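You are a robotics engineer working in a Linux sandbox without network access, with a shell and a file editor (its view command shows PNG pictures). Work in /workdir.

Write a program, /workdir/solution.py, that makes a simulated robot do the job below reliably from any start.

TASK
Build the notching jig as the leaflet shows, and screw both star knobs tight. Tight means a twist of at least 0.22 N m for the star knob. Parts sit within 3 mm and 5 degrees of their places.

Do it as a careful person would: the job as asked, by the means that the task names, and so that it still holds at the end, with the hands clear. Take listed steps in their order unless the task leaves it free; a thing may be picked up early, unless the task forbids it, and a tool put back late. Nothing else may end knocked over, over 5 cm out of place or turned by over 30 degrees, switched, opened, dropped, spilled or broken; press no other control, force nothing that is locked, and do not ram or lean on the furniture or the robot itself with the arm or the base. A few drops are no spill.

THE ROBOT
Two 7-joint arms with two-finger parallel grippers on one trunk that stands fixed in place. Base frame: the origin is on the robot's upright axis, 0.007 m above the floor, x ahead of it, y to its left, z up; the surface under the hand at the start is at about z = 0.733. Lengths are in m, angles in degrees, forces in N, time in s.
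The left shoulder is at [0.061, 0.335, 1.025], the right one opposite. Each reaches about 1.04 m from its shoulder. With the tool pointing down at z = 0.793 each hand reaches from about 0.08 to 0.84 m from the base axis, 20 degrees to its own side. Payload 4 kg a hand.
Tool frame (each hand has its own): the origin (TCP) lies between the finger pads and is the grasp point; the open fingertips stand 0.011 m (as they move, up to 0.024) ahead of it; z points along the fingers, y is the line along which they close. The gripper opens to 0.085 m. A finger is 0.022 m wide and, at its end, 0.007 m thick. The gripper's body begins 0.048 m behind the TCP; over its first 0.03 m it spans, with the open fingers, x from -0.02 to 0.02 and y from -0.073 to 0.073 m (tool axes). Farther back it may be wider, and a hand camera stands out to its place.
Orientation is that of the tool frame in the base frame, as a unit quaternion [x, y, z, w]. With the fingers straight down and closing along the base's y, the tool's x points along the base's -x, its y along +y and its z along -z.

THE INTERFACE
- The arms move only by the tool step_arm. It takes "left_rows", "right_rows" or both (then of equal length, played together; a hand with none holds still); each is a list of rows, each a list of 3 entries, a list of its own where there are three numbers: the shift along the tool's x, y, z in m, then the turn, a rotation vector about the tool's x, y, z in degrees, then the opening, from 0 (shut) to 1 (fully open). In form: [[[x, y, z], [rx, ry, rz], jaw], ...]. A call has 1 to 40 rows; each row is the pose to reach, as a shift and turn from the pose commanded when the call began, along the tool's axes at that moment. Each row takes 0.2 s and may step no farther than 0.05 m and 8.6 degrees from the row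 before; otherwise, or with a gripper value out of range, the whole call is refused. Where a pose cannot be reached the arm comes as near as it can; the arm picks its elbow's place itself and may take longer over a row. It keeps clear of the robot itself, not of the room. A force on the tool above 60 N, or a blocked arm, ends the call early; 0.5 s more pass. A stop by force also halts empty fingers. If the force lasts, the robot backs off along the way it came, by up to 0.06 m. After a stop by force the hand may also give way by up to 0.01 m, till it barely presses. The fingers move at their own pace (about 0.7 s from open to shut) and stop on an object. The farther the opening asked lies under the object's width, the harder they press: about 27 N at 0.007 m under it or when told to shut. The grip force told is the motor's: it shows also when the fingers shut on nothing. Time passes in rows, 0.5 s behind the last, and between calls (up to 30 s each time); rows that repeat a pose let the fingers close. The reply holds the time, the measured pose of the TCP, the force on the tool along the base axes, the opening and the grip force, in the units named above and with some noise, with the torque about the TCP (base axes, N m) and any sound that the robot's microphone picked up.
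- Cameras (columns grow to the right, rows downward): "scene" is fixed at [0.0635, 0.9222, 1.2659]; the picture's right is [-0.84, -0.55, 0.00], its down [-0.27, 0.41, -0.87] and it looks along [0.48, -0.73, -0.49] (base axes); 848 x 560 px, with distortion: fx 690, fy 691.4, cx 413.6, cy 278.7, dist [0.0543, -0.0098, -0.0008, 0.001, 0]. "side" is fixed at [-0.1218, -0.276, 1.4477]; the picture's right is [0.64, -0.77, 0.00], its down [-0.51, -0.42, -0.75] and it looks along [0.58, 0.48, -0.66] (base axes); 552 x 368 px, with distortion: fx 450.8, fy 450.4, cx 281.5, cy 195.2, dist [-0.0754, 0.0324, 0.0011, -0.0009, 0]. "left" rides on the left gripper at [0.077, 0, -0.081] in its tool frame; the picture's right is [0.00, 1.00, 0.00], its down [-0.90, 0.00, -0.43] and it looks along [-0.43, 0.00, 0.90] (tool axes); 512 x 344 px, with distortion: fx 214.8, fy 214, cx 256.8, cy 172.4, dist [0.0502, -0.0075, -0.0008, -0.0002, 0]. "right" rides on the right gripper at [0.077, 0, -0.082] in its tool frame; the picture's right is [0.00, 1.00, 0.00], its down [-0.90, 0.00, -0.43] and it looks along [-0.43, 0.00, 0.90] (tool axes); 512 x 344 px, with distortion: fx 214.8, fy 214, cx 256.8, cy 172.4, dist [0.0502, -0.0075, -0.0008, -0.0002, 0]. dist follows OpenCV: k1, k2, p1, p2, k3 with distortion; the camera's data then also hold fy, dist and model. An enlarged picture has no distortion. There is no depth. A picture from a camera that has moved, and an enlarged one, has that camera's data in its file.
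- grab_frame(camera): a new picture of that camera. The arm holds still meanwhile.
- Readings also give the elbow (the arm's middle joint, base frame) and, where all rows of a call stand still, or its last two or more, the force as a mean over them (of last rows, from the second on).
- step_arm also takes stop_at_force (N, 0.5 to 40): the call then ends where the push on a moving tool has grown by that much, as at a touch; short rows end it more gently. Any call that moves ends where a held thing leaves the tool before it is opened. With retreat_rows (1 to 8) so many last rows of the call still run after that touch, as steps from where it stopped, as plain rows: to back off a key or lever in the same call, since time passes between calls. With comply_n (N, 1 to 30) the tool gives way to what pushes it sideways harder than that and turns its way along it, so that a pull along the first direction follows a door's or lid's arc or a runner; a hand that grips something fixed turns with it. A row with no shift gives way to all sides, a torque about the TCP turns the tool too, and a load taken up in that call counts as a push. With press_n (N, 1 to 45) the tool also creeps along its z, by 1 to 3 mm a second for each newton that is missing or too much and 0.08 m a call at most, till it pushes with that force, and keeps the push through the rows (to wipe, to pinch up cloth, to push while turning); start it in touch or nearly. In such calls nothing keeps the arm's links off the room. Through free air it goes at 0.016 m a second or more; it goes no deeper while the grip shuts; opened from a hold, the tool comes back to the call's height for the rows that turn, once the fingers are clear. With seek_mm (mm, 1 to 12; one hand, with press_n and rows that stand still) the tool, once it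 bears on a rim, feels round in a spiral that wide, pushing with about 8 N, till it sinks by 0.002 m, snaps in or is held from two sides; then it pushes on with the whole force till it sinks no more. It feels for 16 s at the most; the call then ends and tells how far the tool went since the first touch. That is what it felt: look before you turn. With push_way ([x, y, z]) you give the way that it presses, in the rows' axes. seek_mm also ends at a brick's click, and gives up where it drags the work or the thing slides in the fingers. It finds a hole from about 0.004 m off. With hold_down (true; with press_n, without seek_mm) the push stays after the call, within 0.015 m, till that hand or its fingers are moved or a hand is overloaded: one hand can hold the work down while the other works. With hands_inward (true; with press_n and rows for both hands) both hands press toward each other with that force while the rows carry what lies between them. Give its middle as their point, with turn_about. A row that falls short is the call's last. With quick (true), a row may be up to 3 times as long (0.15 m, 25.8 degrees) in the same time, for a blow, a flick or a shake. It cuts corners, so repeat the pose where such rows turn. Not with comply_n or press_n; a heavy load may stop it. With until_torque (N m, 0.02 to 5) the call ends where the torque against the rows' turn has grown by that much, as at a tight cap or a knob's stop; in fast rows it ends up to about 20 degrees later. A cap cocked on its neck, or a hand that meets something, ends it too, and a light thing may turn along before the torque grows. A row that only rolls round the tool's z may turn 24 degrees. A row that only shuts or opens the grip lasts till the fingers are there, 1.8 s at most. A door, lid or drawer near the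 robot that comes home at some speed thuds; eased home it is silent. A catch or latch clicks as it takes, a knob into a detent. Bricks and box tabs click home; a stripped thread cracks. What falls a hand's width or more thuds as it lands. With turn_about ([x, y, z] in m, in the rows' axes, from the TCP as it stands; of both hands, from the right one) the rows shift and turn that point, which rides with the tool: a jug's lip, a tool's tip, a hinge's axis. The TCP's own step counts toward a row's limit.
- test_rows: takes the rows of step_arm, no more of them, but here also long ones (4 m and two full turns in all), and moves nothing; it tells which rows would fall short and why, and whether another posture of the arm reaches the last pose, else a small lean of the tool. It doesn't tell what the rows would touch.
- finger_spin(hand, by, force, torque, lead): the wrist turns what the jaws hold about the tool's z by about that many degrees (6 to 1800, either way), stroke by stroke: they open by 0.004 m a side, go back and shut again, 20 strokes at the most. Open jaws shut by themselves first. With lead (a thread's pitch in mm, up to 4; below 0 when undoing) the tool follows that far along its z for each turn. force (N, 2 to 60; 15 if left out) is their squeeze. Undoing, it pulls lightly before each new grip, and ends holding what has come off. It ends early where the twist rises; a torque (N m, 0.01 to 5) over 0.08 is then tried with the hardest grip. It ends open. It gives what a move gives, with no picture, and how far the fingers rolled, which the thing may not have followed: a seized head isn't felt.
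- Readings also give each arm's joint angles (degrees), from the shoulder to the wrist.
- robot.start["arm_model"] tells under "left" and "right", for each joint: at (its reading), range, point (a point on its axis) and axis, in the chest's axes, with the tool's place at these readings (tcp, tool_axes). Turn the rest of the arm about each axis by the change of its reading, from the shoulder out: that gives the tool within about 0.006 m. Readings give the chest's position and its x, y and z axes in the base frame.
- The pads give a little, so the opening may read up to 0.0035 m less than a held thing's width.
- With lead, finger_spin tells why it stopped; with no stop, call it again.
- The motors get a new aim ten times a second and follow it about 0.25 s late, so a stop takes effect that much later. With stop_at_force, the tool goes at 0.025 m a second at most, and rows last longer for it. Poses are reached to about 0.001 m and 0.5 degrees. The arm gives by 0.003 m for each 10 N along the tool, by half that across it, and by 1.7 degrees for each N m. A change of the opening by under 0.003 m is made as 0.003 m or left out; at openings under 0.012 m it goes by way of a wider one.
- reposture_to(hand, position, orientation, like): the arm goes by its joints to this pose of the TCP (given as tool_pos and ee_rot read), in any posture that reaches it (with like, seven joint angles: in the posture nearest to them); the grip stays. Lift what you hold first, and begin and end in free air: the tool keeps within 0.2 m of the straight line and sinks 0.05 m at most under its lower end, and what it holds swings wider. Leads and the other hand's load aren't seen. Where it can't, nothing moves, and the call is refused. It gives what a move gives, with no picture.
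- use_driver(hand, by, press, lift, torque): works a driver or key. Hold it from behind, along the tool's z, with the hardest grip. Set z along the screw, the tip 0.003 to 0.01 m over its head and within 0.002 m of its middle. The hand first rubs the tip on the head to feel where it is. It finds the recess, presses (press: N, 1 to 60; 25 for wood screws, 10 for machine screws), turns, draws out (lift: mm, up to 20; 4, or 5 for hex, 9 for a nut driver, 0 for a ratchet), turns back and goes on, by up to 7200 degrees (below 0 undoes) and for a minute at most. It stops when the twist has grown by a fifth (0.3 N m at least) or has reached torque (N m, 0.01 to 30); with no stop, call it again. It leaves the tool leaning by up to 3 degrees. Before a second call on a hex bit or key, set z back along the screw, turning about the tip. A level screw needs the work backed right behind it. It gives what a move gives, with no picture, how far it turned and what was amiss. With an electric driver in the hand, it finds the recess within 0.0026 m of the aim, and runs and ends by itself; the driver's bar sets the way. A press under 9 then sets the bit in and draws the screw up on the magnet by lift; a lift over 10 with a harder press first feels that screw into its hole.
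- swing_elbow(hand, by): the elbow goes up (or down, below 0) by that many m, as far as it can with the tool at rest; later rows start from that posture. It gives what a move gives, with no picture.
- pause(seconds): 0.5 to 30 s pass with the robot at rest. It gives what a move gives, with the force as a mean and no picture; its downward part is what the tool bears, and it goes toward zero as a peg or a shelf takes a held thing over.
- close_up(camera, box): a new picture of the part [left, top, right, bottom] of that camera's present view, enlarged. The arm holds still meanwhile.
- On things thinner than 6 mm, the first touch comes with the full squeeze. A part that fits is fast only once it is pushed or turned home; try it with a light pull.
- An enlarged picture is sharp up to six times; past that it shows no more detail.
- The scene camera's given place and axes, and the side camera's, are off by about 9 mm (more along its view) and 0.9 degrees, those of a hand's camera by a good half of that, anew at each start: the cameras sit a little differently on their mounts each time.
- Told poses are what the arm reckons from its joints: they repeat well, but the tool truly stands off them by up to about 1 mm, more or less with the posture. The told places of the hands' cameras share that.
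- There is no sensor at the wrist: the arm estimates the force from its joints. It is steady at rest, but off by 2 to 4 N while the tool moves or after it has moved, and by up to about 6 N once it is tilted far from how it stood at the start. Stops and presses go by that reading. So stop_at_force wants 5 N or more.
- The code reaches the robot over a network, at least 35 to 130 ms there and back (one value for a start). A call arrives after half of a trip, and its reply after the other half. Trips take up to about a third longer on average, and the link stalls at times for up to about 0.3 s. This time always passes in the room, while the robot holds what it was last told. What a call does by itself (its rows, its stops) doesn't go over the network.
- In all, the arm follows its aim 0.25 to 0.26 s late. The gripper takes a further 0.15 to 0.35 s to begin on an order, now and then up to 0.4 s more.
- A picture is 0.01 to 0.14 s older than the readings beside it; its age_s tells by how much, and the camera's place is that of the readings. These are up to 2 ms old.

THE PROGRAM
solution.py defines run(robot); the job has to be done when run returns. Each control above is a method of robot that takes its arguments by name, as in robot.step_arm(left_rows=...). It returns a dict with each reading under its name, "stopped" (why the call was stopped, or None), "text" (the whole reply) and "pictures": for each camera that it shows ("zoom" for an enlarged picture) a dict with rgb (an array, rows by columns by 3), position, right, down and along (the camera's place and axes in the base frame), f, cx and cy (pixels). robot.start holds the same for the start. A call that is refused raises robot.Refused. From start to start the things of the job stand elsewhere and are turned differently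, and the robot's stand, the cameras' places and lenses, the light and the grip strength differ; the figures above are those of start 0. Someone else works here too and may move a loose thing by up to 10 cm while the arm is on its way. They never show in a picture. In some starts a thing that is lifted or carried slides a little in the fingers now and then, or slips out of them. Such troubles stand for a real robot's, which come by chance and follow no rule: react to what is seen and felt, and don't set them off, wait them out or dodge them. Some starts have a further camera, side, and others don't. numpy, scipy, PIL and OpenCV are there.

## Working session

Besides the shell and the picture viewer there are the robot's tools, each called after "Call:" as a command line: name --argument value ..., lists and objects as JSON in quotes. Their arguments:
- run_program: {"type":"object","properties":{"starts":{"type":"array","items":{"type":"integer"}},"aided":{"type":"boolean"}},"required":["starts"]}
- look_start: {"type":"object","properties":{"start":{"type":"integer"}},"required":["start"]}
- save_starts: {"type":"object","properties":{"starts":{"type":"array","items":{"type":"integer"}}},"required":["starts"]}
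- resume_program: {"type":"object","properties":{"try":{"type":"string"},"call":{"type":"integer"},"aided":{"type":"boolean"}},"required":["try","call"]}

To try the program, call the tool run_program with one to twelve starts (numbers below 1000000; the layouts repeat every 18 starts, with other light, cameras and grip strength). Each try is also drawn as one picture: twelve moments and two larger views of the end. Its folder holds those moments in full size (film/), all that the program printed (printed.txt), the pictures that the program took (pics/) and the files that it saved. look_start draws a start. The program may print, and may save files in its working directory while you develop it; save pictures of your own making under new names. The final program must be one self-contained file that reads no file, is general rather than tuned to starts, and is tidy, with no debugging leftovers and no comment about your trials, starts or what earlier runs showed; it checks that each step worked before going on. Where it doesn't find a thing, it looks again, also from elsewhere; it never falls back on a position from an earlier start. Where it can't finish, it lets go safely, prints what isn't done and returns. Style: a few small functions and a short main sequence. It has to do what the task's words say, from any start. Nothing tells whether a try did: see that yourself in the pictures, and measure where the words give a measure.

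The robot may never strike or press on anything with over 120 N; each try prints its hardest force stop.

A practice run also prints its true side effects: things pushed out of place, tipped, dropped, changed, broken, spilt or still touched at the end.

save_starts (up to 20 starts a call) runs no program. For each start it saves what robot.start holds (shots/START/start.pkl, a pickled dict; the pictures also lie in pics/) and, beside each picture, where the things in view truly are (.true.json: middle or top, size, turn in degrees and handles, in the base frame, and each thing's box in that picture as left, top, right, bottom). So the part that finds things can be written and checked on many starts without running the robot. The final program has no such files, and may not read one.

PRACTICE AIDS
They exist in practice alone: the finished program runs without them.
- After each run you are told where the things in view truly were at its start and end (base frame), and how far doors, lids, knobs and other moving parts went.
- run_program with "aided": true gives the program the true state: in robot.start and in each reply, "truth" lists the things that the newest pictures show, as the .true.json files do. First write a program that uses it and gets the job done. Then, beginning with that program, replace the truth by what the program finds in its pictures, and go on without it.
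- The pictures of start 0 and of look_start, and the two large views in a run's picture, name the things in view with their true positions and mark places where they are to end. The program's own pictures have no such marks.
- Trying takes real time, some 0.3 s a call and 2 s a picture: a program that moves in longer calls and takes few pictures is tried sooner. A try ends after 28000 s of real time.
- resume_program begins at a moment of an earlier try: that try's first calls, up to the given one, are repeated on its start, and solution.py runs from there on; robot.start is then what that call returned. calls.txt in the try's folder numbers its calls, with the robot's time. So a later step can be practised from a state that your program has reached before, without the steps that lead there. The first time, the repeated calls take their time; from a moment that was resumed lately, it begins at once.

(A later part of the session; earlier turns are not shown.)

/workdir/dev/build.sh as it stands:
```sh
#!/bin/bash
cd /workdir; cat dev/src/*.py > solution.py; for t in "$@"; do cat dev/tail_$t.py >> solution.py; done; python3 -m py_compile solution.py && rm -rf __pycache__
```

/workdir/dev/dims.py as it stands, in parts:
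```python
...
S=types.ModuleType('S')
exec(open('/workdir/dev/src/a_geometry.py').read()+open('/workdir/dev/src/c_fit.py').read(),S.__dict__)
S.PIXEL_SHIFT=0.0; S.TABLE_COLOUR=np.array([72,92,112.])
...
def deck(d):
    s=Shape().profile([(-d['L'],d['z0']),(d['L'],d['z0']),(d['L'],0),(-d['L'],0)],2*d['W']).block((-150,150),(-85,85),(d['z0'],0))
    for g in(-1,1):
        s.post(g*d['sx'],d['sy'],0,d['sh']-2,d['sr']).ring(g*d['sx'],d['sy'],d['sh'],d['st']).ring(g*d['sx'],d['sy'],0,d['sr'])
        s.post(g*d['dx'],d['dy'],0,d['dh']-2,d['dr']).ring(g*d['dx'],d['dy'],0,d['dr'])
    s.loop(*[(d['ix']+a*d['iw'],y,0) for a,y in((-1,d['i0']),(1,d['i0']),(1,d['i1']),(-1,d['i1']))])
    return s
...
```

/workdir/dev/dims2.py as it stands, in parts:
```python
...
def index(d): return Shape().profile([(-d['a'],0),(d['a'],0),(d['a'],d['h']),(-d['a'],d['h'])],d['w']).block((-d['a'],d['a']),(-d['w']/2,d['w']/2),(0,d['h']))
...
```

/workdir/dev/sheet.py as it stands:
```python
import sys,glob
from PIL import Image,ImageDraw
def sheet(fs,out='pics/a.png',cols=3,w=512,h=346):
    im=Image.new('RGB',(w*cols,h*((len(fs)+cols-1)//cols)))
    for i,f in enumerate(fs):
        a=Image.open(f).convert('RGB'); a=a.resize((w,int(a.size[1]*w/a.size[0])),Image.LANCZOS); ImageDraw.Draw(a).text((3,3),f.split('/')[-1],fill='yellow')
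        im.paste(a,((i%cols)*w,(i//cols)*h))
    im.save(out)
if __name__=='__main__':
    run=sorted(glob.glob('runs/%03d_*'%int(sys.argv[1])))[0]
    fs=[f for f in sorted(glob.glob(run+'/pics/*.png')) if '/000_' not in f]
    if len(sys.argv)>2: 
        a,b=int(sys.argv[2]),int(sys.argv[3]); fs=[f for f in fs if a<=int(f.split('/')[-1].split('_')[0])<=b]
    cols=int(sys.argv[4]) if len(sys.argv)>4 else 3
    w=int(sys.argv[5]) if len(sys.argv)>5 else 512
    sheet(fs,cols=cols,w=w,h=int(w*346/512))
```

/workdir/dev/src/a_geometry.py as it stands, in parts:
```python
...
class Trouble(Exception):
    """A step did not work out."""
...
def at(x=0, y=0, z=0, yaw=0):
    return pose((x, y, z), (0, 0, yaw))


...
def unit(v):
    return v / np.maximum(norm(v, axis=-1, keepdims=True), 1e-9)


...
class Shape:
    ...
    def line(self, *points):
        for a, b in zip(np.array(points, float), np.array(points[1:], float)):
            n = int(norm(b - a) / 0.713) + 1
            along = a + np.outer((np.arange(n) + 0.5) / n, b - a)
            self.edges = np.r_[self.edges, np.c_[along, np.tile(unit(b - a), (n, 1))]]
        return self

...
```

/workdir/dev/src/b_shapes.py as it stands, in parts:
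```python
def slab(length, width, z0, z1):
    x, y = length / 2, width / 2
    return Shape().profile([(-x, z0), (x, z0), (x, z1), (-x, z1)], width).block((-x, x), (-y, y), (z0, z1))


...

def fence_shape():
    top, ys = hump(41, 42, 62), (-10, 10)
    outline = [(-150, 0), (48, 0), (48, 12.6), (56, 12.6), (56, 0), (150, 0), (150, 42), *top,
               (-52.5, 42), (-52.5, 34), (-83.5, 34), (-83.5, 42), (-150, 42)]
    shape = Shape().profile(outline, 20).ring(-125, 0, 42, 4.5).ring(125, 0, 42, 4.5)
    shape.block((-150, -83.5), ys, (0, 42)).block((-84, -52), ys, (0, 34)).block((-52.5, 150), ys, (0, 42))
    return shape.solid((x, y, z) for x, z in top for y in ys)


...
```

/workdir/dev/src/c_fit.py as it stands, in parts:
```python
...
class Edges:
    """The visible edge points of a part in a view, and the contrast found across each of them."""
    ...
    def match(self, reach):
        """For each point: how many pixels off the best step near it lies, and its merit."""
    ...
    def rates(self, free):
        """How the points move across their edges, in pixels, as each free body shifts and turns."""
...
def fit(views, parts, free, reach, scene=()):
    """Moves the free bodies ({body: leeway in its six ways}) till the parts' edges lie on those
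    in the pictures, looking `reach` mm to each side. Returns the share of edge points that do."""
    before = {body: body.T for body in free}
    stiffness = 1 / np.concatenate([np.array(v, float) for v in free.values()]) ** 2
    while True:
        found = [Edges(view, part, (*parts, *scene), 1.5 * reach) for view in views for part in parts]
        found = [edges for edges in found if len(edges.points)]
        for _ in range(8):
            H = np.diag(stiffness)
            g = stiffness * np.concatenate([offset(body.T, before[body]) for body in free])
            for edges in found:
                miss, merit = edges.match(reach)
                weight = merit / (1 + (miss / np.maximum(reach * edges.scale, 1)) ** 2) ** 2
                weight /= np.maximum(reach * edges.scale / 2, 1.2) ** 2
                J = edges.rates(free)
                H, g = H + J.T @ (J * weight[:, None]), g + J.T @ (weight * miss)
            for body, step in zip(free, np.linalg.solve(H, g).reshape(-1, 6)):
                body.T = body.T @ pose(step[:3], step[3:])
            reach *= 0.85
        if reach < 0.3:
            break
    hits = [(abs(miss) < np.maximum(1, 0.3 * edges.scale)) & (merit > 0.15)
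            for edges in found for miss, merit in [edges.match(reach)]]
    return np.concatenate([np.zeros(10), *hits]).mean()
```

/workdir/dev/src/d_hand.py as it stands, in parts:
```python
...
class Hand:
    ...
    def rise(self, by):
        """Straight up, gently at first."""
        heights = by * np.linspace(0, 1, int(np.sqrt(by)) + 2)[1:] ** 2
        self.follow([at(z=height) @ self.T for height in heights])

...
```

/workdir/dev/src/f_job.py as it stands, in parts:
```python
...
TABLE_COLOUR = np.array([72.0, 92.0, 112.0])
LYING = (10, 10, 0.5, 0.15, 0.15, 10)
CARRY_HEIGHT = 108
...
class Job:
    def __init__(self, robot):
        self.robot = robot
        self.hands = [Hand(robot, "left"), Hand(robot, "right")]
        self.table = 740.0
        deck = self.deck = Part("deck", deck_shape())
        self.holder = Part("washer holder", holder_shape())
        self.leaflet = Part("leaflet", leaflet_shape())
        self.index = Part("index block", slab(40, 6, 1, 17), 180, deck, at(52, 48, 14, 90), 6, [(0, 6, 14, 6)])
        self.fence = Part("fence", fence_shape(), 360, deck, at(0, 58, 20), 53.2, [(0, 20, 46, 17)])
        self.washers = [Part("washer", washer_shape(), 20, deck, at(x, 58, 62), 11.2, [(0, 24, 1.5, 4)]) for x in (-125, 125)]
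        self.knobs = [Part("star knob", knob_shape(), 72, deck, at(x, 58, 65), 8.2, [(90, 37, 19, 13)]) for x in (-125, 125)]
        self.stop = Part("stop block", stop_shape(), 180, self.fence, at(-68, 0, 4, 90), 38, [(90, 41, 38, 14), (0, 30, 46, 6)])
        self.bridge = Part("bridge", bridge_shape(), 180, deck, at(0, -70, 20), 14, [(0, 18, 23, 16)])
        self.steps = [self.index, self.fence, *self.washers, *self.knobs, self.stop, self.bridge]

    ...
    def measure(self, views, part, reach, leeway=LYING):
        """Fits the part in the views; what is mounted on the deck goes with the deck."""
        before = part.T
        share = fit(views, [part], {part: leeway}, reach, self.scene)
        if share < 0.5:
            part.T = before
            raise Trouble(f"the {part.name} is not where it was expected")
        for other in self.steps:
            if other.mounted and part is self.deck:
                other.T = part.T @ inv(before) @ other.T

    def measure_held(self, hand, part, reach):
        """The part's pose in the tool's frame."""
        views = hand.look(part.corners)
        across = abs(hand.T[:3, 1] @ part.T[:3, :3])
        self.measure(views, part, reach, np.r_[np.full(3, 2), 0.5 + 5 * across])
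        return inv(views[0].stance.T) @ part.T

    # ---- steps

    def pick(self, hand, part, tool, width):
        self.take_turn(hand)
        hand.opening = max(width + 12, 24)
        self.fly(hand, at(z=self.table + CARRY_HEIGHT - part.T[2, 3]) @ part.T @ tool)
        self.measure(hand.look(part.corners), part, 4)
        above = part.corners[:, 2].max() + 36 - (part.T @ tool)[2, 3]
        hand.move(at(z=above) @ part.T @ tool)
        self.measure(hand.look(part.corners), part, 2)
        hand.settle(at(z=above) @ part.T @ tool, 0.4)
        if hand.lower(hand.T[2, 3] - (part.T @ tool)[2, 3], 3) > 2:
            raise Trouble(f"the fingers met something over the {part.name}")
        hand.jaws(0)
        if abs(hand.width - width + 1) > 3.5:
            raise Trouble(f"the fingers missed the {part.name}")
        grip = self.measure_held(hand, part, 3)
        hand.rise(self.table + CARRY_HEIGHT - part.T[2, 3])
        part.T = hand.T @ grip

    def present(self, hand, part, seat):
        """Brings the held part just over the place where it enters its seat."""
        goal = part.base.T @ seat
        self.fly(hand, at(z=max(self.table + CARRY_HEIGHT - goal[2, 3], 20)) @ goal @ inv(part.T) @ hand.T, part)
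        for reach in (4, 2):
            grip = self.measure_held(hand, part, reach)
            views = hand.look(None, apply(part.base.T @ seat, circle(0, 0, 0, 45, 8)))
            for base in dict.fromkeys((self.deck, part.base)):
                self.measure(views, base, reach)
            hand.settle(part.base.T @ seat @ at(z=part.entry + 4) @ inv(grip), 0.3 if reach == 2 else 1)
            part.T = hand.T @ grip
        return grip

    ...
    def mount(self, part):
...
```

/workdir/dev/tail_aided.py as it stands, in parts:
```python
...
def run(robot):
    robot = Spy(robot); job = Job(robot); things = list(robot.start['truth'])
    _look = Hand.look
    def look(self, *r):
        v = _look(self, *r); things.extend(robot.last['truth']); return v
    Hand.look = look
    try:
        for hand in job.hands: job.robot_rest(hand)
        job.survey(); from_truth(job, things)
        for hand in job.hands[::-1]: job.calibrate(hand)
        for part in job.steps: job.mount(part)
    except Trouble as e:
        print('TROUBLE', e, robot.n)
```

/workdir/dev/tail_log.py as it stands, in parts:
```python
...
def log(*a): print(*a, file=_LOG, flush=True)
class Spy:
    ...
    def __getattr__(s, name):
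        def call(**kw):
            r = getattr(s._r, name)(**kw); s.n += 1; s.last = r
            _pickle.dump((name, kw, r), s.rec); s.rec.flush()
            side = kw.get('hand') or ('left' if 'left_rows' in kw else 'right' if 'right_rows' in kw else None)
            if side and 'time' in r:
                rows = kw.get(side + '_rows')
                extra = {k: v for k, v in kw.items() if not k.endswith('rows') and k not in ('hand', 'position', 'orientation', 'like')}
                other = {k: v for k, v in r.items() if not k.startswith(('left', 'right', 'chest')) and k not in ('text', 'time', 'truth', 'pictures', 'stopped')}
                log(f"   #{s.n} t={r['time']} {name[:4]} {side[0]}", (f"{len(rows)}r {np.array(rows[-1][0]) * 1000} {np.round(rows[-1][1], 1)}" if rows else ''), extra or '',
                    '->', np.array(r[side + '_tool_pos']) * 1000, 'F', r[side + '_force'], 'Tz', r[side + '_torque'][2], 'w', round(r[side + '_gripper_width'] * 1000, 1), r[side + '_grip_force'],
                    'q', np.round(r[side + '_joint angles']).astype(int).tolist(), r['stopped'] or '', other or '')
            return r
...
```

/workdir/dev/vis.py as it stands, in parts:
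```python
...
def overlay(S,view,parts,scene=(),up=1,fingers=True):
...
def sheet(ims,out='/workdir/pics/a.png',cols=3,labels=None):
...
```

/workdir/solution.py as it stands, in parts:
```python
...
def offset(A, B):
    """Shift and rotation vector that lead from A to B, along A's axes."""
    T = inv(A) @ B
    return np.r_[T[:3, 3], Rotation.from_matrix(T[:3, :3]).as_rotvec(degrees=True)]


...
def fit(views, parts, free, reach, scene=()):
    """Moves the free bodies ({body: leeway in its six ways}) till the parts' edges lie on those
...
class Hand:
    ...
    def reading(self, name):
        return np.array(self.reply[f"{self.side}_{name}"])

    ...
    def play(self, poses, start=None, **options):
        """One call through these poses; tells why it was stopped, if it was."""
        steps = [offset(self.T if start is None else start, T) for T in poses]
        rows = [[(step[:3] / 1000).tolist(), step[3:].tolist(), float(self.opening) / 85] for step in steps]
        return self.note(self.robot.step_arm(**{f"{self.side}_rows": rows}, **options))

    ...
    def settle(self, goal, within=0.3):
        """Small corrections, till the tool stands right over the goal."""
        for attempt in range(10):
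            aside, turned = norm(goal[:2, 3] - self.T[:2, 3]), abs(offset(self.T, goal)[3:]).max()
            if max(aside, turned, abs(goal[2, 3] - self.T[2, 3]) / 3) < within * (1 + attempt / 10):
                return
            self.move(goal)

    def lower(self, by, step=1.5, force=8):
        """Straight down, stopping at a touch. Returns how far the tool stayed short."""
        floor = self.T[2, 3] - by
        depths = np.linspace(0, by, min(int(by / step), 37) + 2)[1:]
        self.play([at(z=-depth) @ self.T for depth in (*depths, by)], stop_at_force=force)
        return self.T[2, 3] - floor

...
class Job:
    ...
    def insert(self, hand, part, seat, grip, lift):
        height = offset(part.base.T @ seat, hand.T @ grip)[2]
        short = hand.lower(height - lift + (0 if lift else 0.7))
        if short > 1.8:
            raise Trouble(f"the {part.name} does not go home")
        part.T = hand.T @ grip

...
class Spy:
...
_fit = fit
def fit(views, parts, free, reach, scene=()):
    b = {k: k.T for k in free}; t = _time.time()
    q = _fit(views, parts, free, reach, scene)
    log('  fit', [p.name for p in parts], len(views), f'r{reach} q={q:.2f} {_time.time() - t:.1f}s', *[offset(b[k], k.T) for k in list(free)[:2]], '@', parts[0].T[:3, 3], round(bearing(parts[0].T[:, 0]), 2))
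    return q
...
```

View /workdir/pics/a.png

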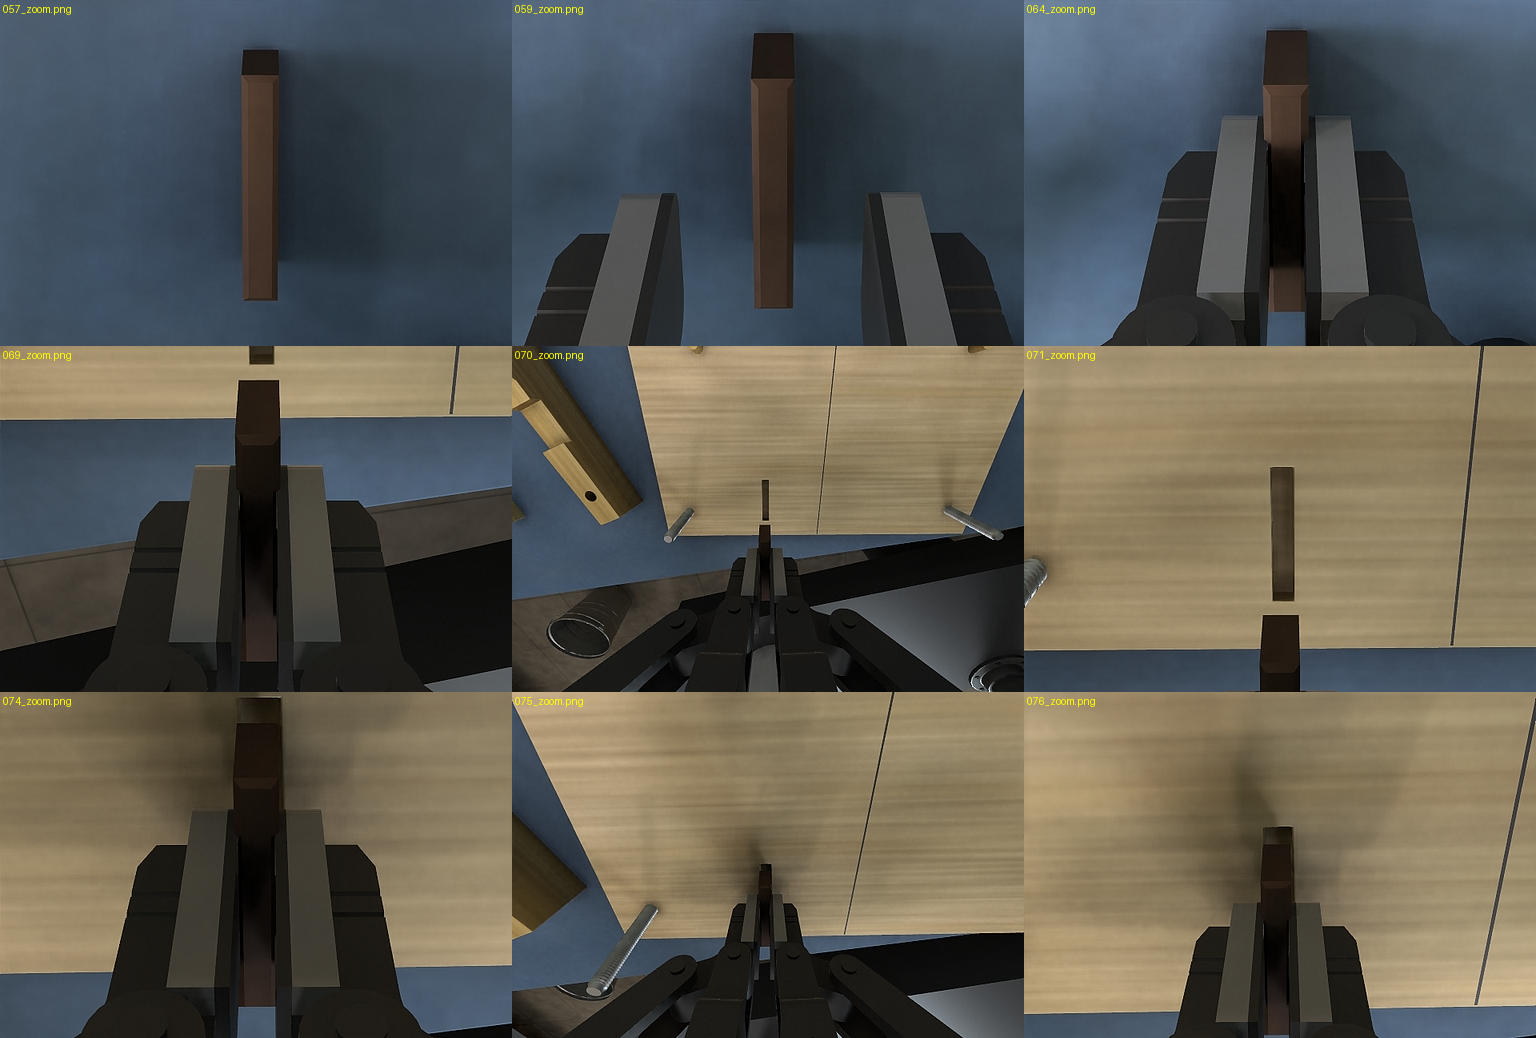

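```bash
cd /workdir && cat > dev/replay.py <<'EOF'
"""Replays a recorded run offline with that run's own solution.py, and captures the state at each fit."""
import pickle, glob, os, sys, types, copy, numpy as np
def records(n):
    run=sorted(glob.glob('/workdir/runs/%03d_*'%n))[0]; out=[]
    with open(run+'/rec.pkl','rb') as f:
        while True:
            try: out.append(pickle.load(f))
            except EOFError: break
    return run,out
def load(path=None):
    S=types.ModuleType('S')
    src=open(path).read() if path else ''.join(open(f).read() for f in sorted(glob.glob('/workdir/dev/src/*.py')))
    cwd=os.getcwd(); os.makedirs('/tmp/rp',exist_ok=True); os.chdir('/tmp/rp'); exec(compile(src,path or 'src','exec'),S.__dict__); os.chdir(cwd)
    return S
class Done(BaseException): pass
class Fake:
    class Refused(Exception): pass
    def __init__(s,recs): s.recs=recs; s.start=recs[0][2]; s.i=0
    def __getattr__(s,name):
        def call(**kw):
            s.i+=1
            if s.i>=len(s.recs): raise Done()
            assert s.recs[s.i][0]==name,(s.i,name,s.recs[s.i][0])
            return s.recs[s.i][2]
        return call
def fits(n):
    run,recs=records(n); S=load(run+'/solution.py'); R=Fake(recs); out=[]; f=S.fit
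    def g(views,parts,free,reach,scene=(),**k):
        bodies={*parts,*scene,*free,*[v.stance for v in views],*[v.mount for v in views]}
        e=dict(call=R.i,views=list(views),parts=parts,free=free,reach=reach,scene=scene,before={b:b.T for b in bodies})
        e['q']=f(views,parts,free,reach,scene,**k); e['after']={b:b.T for b in bodies}; out.append(e); return e['q']
    S.fit=g; cwd=os.getcwd(); os.chdir('/tmp/rp')
    try: S.run(R)
    except Done: pass
    os.chdir(cwd)
    return S,recs,out
def restore(e,k='before'):
    for b,T in e[k].items(): b.T=T
EOF
cat > /tmp/t.py <<'EOF'
import sys; sys.path.insert(0,'/workdir/dev')
from replay import *; import vis
S,recs,F=fits(10)
print(recs[60][2]['truth'])
ims=[]
held=[e for e in F if e['parts'][0].name=='index block' and e['call']>=50]
restore(held[0],'after'); p=held[0]['parts'][0]; grip=np.linalg.inv(held[0]['views'][0].stance.T)@p.T
for e in held:
    restore(e); v=e['views'][0]; p.T=v.stance.T@grip
    q=S._fit([v],[p],{p:(.1,.1,.1,.1,.1,.1)},0.5); print(e['call'],q,S.offset(v.stance.T@grip,p.T))
    ims.append(vis.overlay(S,v,[p]))
for e in held:
    restore(e,'after'); ims.append(vis.overlay(S,e['views'][0],[p]))
vis.sheet(ims)
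EOF
python3 /tmp/t.py
```

```text
TROUBLE the index block does not go home 66
[{'name': 'jig deck', 'centre': [0.354, 0.213, 0.77], 'size': [0.3, 0.17, 0.073], 'yaw': 75.0, 'tilt': 0, 'foot_top_z': [0.733, 0.806]}, {'name': 'low bridge', 'centre': [0.515, 0.539, 0.752], 'size': [0.3, 0.018, 0.038], 'yaw': -180.0, 'tilt': 0, 'foot_top_z': [0.733, 0.771]}, {'name': 'dark index block', 'centre': [0.32, 0.277, 0.765], 'size': [0.006, 0.04, 0.018], 'yaw': 74.0, 'tilt': 5, 'foot_top_z': [0.755, 0.776]}, {'name': 'notched fence', 'centre': [0.496, 0.426, 0.764], 'size': [0.3, 0.02, 0.062], 'yaw': 6.0, 'tilt': 0, 'foot_top_z': [0.733, 0.795]}, {'name': 'stop block', 'centre': [0.562, 0.303, 0.757], 'size': [0.041, 0.03, 0.048], 'yaw': -140.0, 'tilt': 0, 'foot_top_z': [0.733, 0.781]}, {'name': 'washer', 'centre': [0.553, -0.045, 0.759], 'size': [0.024, 0.024, 0.003], 'yaw': -109.0, 'tilt': 0, 'foot_top_z': [0.757, 0.76]}, {'name': 'washer', 'centre': [0.535, -0.096, 0.759], 'size': [0.024, 0.024, 0.003], 'yaw': -109.0, 'tilt': 0, 'foot_top_z': [0.757, 0.76]}, {'name': 'star knob', 'centre': [0.372, -0.166, 0.746], 'size': [0.037, 0.038, 0.025], 'yaw': -116.0, 'tilt': 0, 'foot_top_z': [0.733, 0.758]}, {'name': 'star knob', 'centre': [0.555, 0.103, 0.746], 'size': [0.037, 0.038, 0.025], 'yaw': -34.0, 'tilt': 0, 'foot_top_z': [0.733, 0.758]}, {'name': 'dark wedge', 'centre': [0.394, 0.671, 0.777], 'size': [0.018, 0.01, 0.072], 'yaw': -96.0, 'tilt': 0, 'foot_top_z': [0.741, 0.813]}, {'name': 'dark wedge', 'centre': [0.4, 0.731, 0.777], 'size': [0.018, 0.01, 0.072], 'yaw': -96.0, 'tilt': 0, 'foot_top_z': [0.741, 0.813]}, {'name': 'wedge holder', 'centre': [0.397, 0.701, 0.748], 'size': [0.12, 0.056, 0.03], 'yaw': -96.0, 'tilt': 0, 'foot_top_z': [0.733, 0.763]}, {'name': 'washer holder',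 'centre': [0.536, -0.094, 0.748], 'size': [0.16, 0.08, 0.029], 'yaw': -109.0, 'tilt': 0, 'foot_top_z': [0.733, 0.762]}]
50 0.9067796610169492 [-0.   -0.    0.   -0.01  0.   -0.  ]
54 0.8728813559322034 [ 0.01 -0.04  0.   -0.   -0.01  0.01]
58 0.6949152542372882 [-0.   -0.03  0.    0.   -0.01  0.01]
```

View /workdir/pics/a.png

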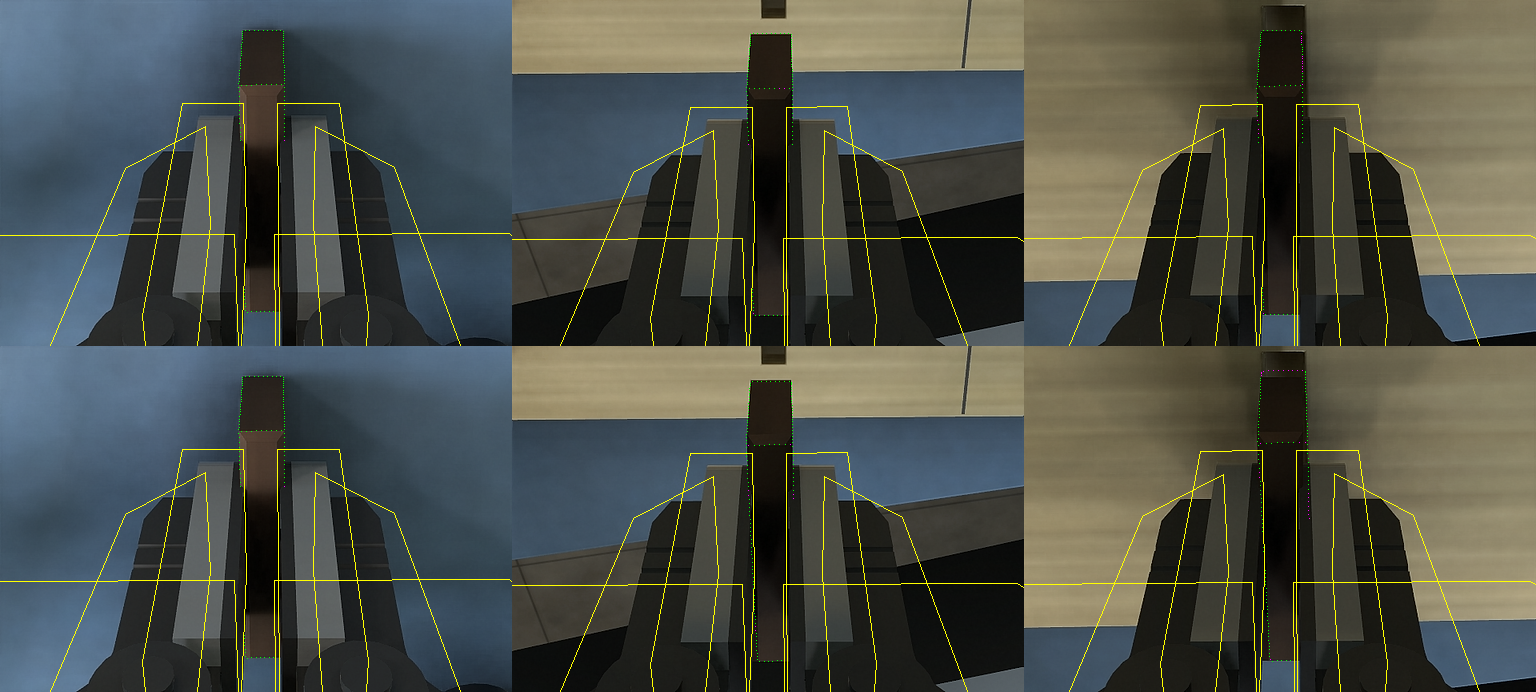

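```bash
cd /workdir && python3 - <<'EOF'
import re
def sub(f,a,b):
    s=open(f).read(); assert s.count(a)==1,(f,a,s.count(a)); open(f,'w').write(s.replace(a,b))
f='dev/src/c_fit.py'
sub(f,'''in the pictures, looking `reach` mm to each side. Returns the share of edge points that do."""''','''in the pictures, looking `reach` mm to each side. Returns how well they agree then."""''')
s=open(f).read(); i=s.index('        if reach < 0.3:')
s=s[:i]+'''        if reach < 0.3:
            return agreement(views, parts, scene)


def agreement(views, parts, scene=()):
    """The share of edge points that lie on edges in the pictures, for the worst way of shifting."""
    met, counted = np.zeros(3), np.full(3, 2.0)
    for view, part in itertools.product(views, parts):
        edges = Edges(view, part, (*parts, *scene), 0.5)
        if len(edges.points):
            miss, merit = edges.match(0.3)
            weights = abs(unit(edges.rates([part])[:, :3]))
            met += ((abs(miss) < np.maximum(1, 0.3 * edges.scale)) & (merit > 0.15)) @ weights
            counted += weights.sum(axis=0)
    return (met / counted)[:2].min()


'''
open(f,'w').write(s)
f='dev/src/b_shapes.py'
sub(f,'def fence_shape():','''def index_shape():
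    return slab(40, 6, 1, 17).line((19, -2, 18), (19, 2, 18)).line((-19, -2, 18), (-19, 2, 18))


def fence_shape():''')
f='dev/src/f_job.py'
sub(f,'slab(40, 6, 1, 17), 180','index_shape(), 180')
sub(f,'''        views = hand.look(part.corners)
        across = abs(hand.T[:3, 1] @ part.T[:3, :3])
        self.measure(views, part, reach, np.r_[np.full(3, 2), 0.5 + 5 * across])
        return inv(views[0].stance.T) @ part.T
''','''        views = hand.look(part.corners)
        stance = views[0].stance.T
        part.T = stance @ part.grip
        best = (agreement(views, [part], self.scene) + 0.2, part.T)
        across = abs(part.grip[1, :3])
        for drop in (0, 3, 6):
            part.T = stance @ at(z=drop) @ part.grip
            share = fit(views, [part], {part: np.r_[3 - 2.5 * across, 0.5 + 5 * across]}, 4, self.scene)
            best = max(best, (share, part.T), key=lambda option: option[0])
        if best[0] < 0.5:
            raise Trouble(f"the {part.name} has slipped")
        part.T = best[1]
        part.grip = inv(stance) @ part.T
''')
sub(f,'def measure_held(self, hand, part, reach):','def measure_held(self, hand, part):')
sub(f,'''        grip = self.measure_held(hand, part, 3)
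        hand.rise(self.table + CARRY_HEIGHT - part.T[2, 3])
        part.T = hand.T @ grip
''','''        views = hand.look(part.corners)
        self.measure(views, part, 2, (2, 2, 0.01, 0.01, 0.01, 5))
        part.grip = inv(views[0].stance.T) @ part.T
        hand.rise(self.table + CARRY_HEIGHT - part.T[2, 3])
        part.T = hand.T @ part.grip
''')
sub(f,'''            grip = self.measure_held(hand, part, reach)
''','''            self.measure_held(hand, part)
            grip = part.grip
''')
sub(f,"LYING = (10, 10, 0.5, 0.15, 0.15, 10)","LYING = (10, 10, 0.1, 0.05, 0.05, 10)")
sub(f,"if share < 0.5:\n            part.T = before","if share < 0.4:\n            part.T = before")
f='dev/tail_aided.py'
sub(f,"for part in job.steps: job.mount(part)","for part in (job.index, job.fence, *job.washers, job.stop, job.bridge, job.knobs[1]): job.mount(part)")
f='dev/tail_log.py'
sub(f,"if not k.startswith(('left', 'right', 'chest'))","if not k.startswith(('left', 'right', 'chest', 'stopped'))")
sub(f,"r['stopped'] or ''","(r['stopped'] or '')[:90]")
s=open(f).read(); s+='''_mh = Job.measure_held
def _measure_held(self, hand, part):
    g = part.grip; _mh(self, hand, part); d = offset(g, part.grip)
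    if abs(d).max() > 1e-3: log('  SLID', part.name, d)
Job.measure_held = _measure_held
_agreement = agreement
def agreement(views, parts, scene=()):
    import sys
    q = _agreement(views, parts, scene)
    if sys._getframe(1).f_code.co_name != 'fit': log('  agreement', [p.name for p in parts], round(q, 2))
    return q
'''
open(f,'w').write(s)
EOF
cat > dev/ed.py <<'EOF'
def sub(f,a,b):
    import glob
    f=glob.glob('/workdir/dev/src/'+f+'_*.py')[0] if len(f)==1 else f
    s=open(f).read(); assert s.count(a)==1,(f,a,s.count(a)); open(f,'w').write(s.replace(a,b))
EOF
dev/build.sh log aided
```

```text
(no output)
```

Call:
run_program --starts '[0]' --aided true

```text
start 0: the program ran to its end; ended at 124 s after 69 calls; force stops 0; side effects: index key is still touched; picture: runs/011_start0/film.png
truly, at the start (base frame, m): jig deck middle [0.354, 0.213, 0.77], turned 75.0 degrees; low bridge middle [0.515, 0.539, 0.752], turned -180.0 degrees; dark index block middle [0.508, 0.151, 0.742], turned -172.0 degrees; notched fence middle [0.496, 0.426, 0.764], turned 6.0 degrees; stop block middle [0.562, 0.303, 0.757], turned -140.0 degrees; washer middle [0.553, -0.045, 0.759], turned -109.0 degrees; washer middle [0.535, -0.096, 0.759], turned -109.0 degrees; star knob middle [0.372, -0.166, 0.746], turned -116.0 degrees; star knob middle [0.555, 0.103, 0.746], turned -34.0 degrees; dark wedge middle [0.394, 0.671, 0.777], turned -96.0 degrees; dark wedge middle [0.4, 0.731, 0.777], turned -96.0 degrees; wedge holder middle [0.397, 0.701, 0.748], turned -96.0 degrees; washer holder middle [0.536, -0.094, 0.748], turned -109.0 degrees; leaflet middle [0.778, 0.223, 0.866], turned -92.0 degrees
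truly, at the end (base frame, m): jig deck middle [0.354, 0.213, 0.77], turned 75.0 degrees; low bridge middle [0.515, 0.539, 0.752], turned -180.0 degrees; dark index block middle [0.321, 0.276, 0.762], turned 74.0 degrees; notched fence middle [0.496, 0.426, 0.764], turned 6.0 degrees; stop block middle [0.562, 0.303, 0.757], turned -140.0 degrees; washer middle [0.553, -0.045, 0.759], turned -109.0 degrees; washer middle [0.535, -0.096, 0.759], turned -109.0 degrees; star knob middle [0.372, -0.166, 0.746], turned -116.0 degrees; star knob middle [0.555, 0.103, 0.746], turned -34.0 degrees; dark wedge middle [0.394, 0.671, 0.777], turned -96.0 degrees; dark wedge middle [0.4, 0.731, 0.777], turned -96.0 degrees; wedge holder middle [0.397, 0.701, 0.748], turned -96.0 degrees; washer holder middle [0.536, -0.094, 0.748], turned -109.0 degrees
TROUBLE the index block does not go home 69
```

```bash
cd /workdir && sed -n '/^PLAN/,$p' runs/011_start0/log.txt | cut -c1-200; python3 dev/sheet.py 11 69 90
```

```text
PLAN ['index block'] call 38
  plan 3.77 right [ -0.     0.   -31.92   0.     0.     0.  ] 6
PICK ['right', 'index block'] call 38
   #39 t=82.1 step l 16r [-333.19   -0.39   -1.25] [ -23.9    6.5 -107.6]  -> [ 329.8  461.5 1044.6] F [3.1, 1.0, -2.5] Tz -0.06 w 85.3 0.1 q [13, -3, 36, 109, 4, 71, 5]  
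   #40 t=83.5 step l 4r [ 11.91 -37.27 -14.29] [ -1.8  -1.9 -13.6]  -> [ 329.8  500.2 1061.1] F [1.8, -0.3, -1.5] Tz -0.08 w 85.3 0.2 q [8, 1, 41, 103, -1, 76, 4]  
   #41 t=86.3 repo l   -> [ 330.2  500.2 1059.8] F [2.4, 0.4, -1.1] Tz -0.08 w 85.3 0.1 q [-22, 2, 11, 102, 0, 76, 3]  
   #42 t=90.9 step r 16r [-113.83 -436.04  124.67] [  0.1   0.3 -85.4]  -> [449.1 -66.1 936. ] F [-1.4, 0.8, -0.6] Tz -0.29 w 24.4 0.0 q [16, 31, -28, 91, 16, 63, 7]  
   #43 t=94.2 step r 10r [212.48 -74.22  63.24] [ -0.1   0.1 -42.7]  -> [509.  151.  872.3] F [-1.4, 1.8, 0.6] Tz -0.28 w 24.4 0.0 q [36, 60, -33, 46, 29, 80, 38]  
  fit ['index block'] 1 r4 q=0.95 0.0s [ 0.32 -0.17  0.05 -0.01 -0.   -0.33] @ [507.87 150.66 733.05] -82.33
   #45 t=96.0 step r 5r [ 0.1  -1.63 86.24] [0.3 0.2 0.2]  -> [508.  150.4 786.1] F [-2.1, 1.5, 0.5] Tz -0.22 w 24.4 0.0 q [36, 65, -31, 52, 30, 69, 36]  
  fit ['index block'] 1 r2 q=0.83 0.0s [-0.51  0.19  0.07 -0.   -0.01  0.02] @ [507.99 151.19 733.12] -82.31
   #47 t=97.3 step r 3r [ 0.79  0.1  -0.02] [-0.1 -0.1  0.1]  -> [508.6 151.5 786. ] F [-1.7, 3.1, 0.3] Tz -0.18 w 24.4 0.1 q [36, 65, -31, 51, 30, 70, 36]  
   #48 t=98.5 step r 3r [-0.22 -0.64 -0.12] [-0.1 -0.1  0.1]  -> [507.  151.5 786.2] F [-1.4, 2.6, 0.1] Tz -0.19 w 24.4 0.0 q [36, 65, -31, 52, 30, 69, 36]  
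   #49 t=99.7 step r 3r [-0.44  0.94  0.08] [-0.1 -0.1  0.1]  -> [508.5 151.4 786.1] F [-0.7, 1.0, -1.9] Tz -0.22 w 24.4 0.0 q [36, 66, -31, 51, 30, 70, 36]  
   #50 t=100.9 step r 3r [-0.14 -0.53 -0.02] [ 0.1  0.3 -0.4]  -> [507.6 150.8 786.4] F [-0.7, 2.8, 0.3] Tz -0.17 w 24.4 0.2 q [36, 65, -31, 52, 30, 69, 36]  
   #51 t=103.3 step r 9r [-0.03  0.03 21.36] [-0.  0.  0.] {'stop_at_force': 8} -> [508.1 151.1 764.3] F [-0.7, 1.9, 2.4] Tz -0.28 w 24.4 0.1 q [36, 67, -32, 52, 32, 68, 36]  
   #52 t=104.9 step r 3r [0. 0. 0.] [-0.  0.  0.]  -> [508.  151.2 764.3] F [-0.5, 1.7, 2.3] Tz -0.28 w 6.0 25.7 q [36, 67, -32, 52, 32, 68, 36]  
  fit ['index block'] 1 r2 q=0.94 0.0s [0.27 0.21 0.   0.   0.   1.44] @ [508.24 150.94 733.12] -80.87
   #54 t=108.2 step r 13r [   0.16   -0.14 -107.88] [-0.  0.  0.]  -> [507.3 151.  872.9] F [-1.2, 4.0, 0.7] Tz -0.5 w 6.0 25.8 q [36, 60, -33, 46, 29, 80, 38]  
PRESENT ['right', 'index block'] call 54
   #55 t=112.1 step r 16r [ 140.44 -157.12    0.64] [  0.1   0.1 107.6]  -> [332.7 268.  872.1] F [-1.4, 2.1, -0.9] Tz -0.29 w 6.0 25.5 q [61, 57, -12, 47, 10, 76, -80]  
   #56 t=113.2 step r 3r [-12.01  -5.41   0.06] [ 0.  -0.   6.7]  -> [321.7 275.9 871.8] F [0.1, 2.0, 0.6] Tz -0.26 w 6.0 25.6 q [63, 58, -10, 46, 9, 77, -87]  
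  agreement ['index block'] 0.86
  fit ['index block'] 1 r4 q=0.86 0.0s [-0.13  0.03  0.17 -0.    0.09  0.08] @ [320.98 275.41 841.05] 164.94
  fit ['index block'] 1 r4 q=0.86 0.0s [-0.1   0.03  3.14  0.02  0.06  0.04] @ [320.95 275.42 841.02] 164.91
  fit ['index block'] 1 r4 q=0.86 0.0s [-0.06  0.04  6.09  0.01  0.04  0.06] @ [320.92 275.43 840.97] 164.93
  fit ['deck'] 2 r4 q=0.97 0.1s [-0.11  0.01 -0.05 -0.02 -0.02 -0.06] @ [353.96 212.56 732.95] 74.88
   #60 t=115.3 step r 5r [-0.12  0.23 83.06] [ 0.1 -0.1  0. ]  -> [322.1 275.9 789.2] F [-0.4, 1.4, 0.2] Tz -0.3 w 6.0 25.2 q [63, 62, -9, 52, 9, 66, -87]  
  agreement ['index block'] 0.9
  fit ['index block'] 1 r4 q=0.87 0.0s [-0.48  0.79  0.57  2.21  0.34  0.31] @ [321.48 274.72 758.84] 165.17
  fit ['index block'] 1 r4 q=0.87 0.0s [-0.43  0.8   3.52  2.21  0.3   0.32] @ [321.43 274.73 758.79] 165.17
  fit ['index block'] 1 r4 q=0.70 0.0s [-6.4   0.7  12.6   0.19  4.67 -0.11] @ [327.28 273.25 764.8 ] 164.73
  fit ['deck'] 2 r2 q=0.97 0.0s [-0.16 -0.21 -0.01 -0.    0.01 -0.07] @ [354.13 212.35 732.94] 74.81
   #64 t=117.0 step r 3r [-0.26  0.27  0.48] [-0.1  0.3  0.1]  -> [321.2 275.6 788.3] F [-0.4, 3.1, 0.4] Tz -0.33 w 6.0 25.7 q [63, 62, -9, 51, 9, 67, -87]  
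   #65 t=118.2 step r 3r [ 0.52 -0.27 -0.42] [ 0.2 -0.1  0.1]  -> [322.  276.1 788.9] F [-2.2, 3.8, -0.6] Tz -0.51 w 6.0 25.9 q [63, 62, -9, 51, 9, 67, -87]  
   #66 t=119.4 step r 3r [-0.11  0.43  0.18] [ 0.2 -0.1  0.1]  -> [322.  276.1 789.1] F [-0.9, 2.2, -0.5] Tz -0.4 w 6.0 25.8 q [63, 62, -9, 52, 9, 66, -87]  
   #67 t=120.6 step r 3r [-0.1   0.43  0.38] [-0.1  0.3 -0. ]  -> [321.3 275.3 788.3] F [-1.9, 3.0, -0.8] Tz -0.3 w 6.0 25.8 q [63, 62, -9, 53, 9, 65, -88]  
   #68 t=121.8 step r 3r [ 0.33 -0.54 -0.41] [-0.5 -0.1 -0.4]  -> [321.7 275.8 788.9] F [-1.8, 0.7, -1.1] Tz -0.23 w 6.0 25.5 q [63, 62, -9, 51, 9, 67, -87]  
INSERT ['right', 'index block'] call 68
   #69 t=123.8 step r 9r [ 0.    0.   10.88] [ 0.  0. -0.] {'stop_at_force': 8} -> [321.9 276.2 784.4] F [-1.1, 2.0, 2.2] Tz -0.03 w 6.0 26.1 q [63, 63, -9, 51, 9, 66, -87] stopped in row 7 (right han
```

View /workdir/pics/a.png

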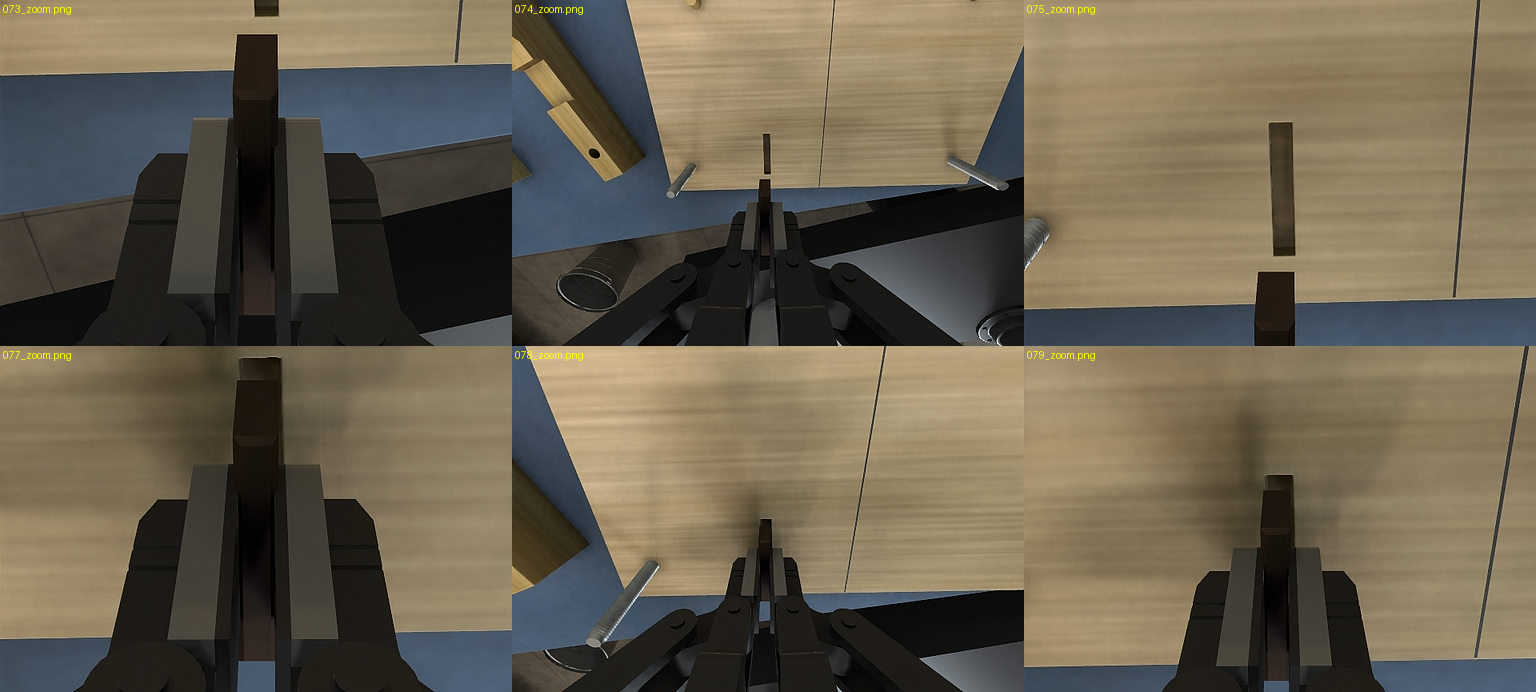

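```bash
cd /workdir && cat > dev/state.py <<'EOF'
"""state.py RUN CALL: writes dev/tail_state.py with restore(robot) -> job as it was after that call."""
import sys; sys.path.insert(0,'/workdir/dev')
from replay import *
n,call=int(sys.argv[1]),int(sys.argv[2])
run,recs=records(n); S=load(run+'/solution.py'); R=Fake(recs[:call+1]); jobs=[]
init=S.Job.__init__
def i(self,r): init(self,r); jobs.append(self)
S.Job.__init__=i; os.chdir('/tmp/rp')
try: S.run(R)
except Done: pass
job=jobs[0]; L=lambda T: None if T is None else np.round(T,7).tolist()
st=dict(table=float(job.table),hands=[dict(mount=L(h.mount.T),told=L(h.told_mount),opening=float(h.opening),lens={k:v for k,v in h.lens.items() if k!='rgb'}) for h in job.hands],
   model=recs[0][2]['arm_model'], parts=[(L(b.T),b.mounted,L(getattr(b,'grip',None)),L(b.seat)) for b in (job.deck,job.holder,job.leaflet,*job.steps)])
open('/workdir/dev/tail_state.py','w').write(f'''
from numpy import array
STATE={st!r}
def restore(robot):
    robot.start.setdefault('arm_model', STATE['model'])
    robot.start['pictures'] = {{s: dict(h['lens'], rgb=np.zeros((344, 512, 3), np.uint8)) for s, h in zip(('left', 'right'), STATE['hands'])}}
    job = Job(Spy(robot)); job.table = STATE['table']; A = lambda T: None if T is None else np.array(T)
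    for h, s in zip(job.hands, STATE['hands']): h.mount.T, h.told_mount, h.opening = A(s['mount']), A(s['told']), s['opening']
    for b, s in zip((job.deck, job.holder, job.leaflet, *job.steps), STATE['parts']): b.T, b.mounted, b.grip, b.seat = A(s[0]), s[1], A(s[2]), A(s[3])
    return job
''')
EOF
python3 dev/state.py 11 69; cat > dev/tail_x.py <<'EOF'
def run(robot):
    job = restore(robot); hand = job.hands[1]; part = job.index
    def tell():
        part.T = hand.T @ part.grip
        v = hand.look(part.corners, None); part.T = v[0].stance.T @ part.grip
        job.measure(v, job.deck, 1)
        print('off', offset(job.deck.T @ part.seat, part.T), agreement(v[:1], [part]))
    tell()
    hand.play([hand.T] * 3, press_n=6, seek_mm=2); print(hand.reply['text'][:900])
    tell()
    for k in range(4):
        hand.rise(10)
        hand.settle(job.deck.T @ part.seat @ at(*[(0.8,0),(0,0.8),(-0.8,-0.8),(0,0)][k], z=9) @ inv(part.grip))
        print(k, offset(job.deck.T @ part.seat, hand.T @ part.grip))
        hand.lower(10); print(' low', offset(job.deck.T @ part.seat, hand.T @ part.grip), hand.reading('force')); t = hand.reply['time']
        hand.play([hand.T] * 3, press_n=6, seek_mm=2); print(' seek', offset(job.deck.T @ part.seat, hand.T @ part.grip), hand.reply['time'] - t, hand.reply['stopped'])
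        tell()
EOF
dev/build.sh log state x
```

```text
TROUBLE the index block does not go home 69
```

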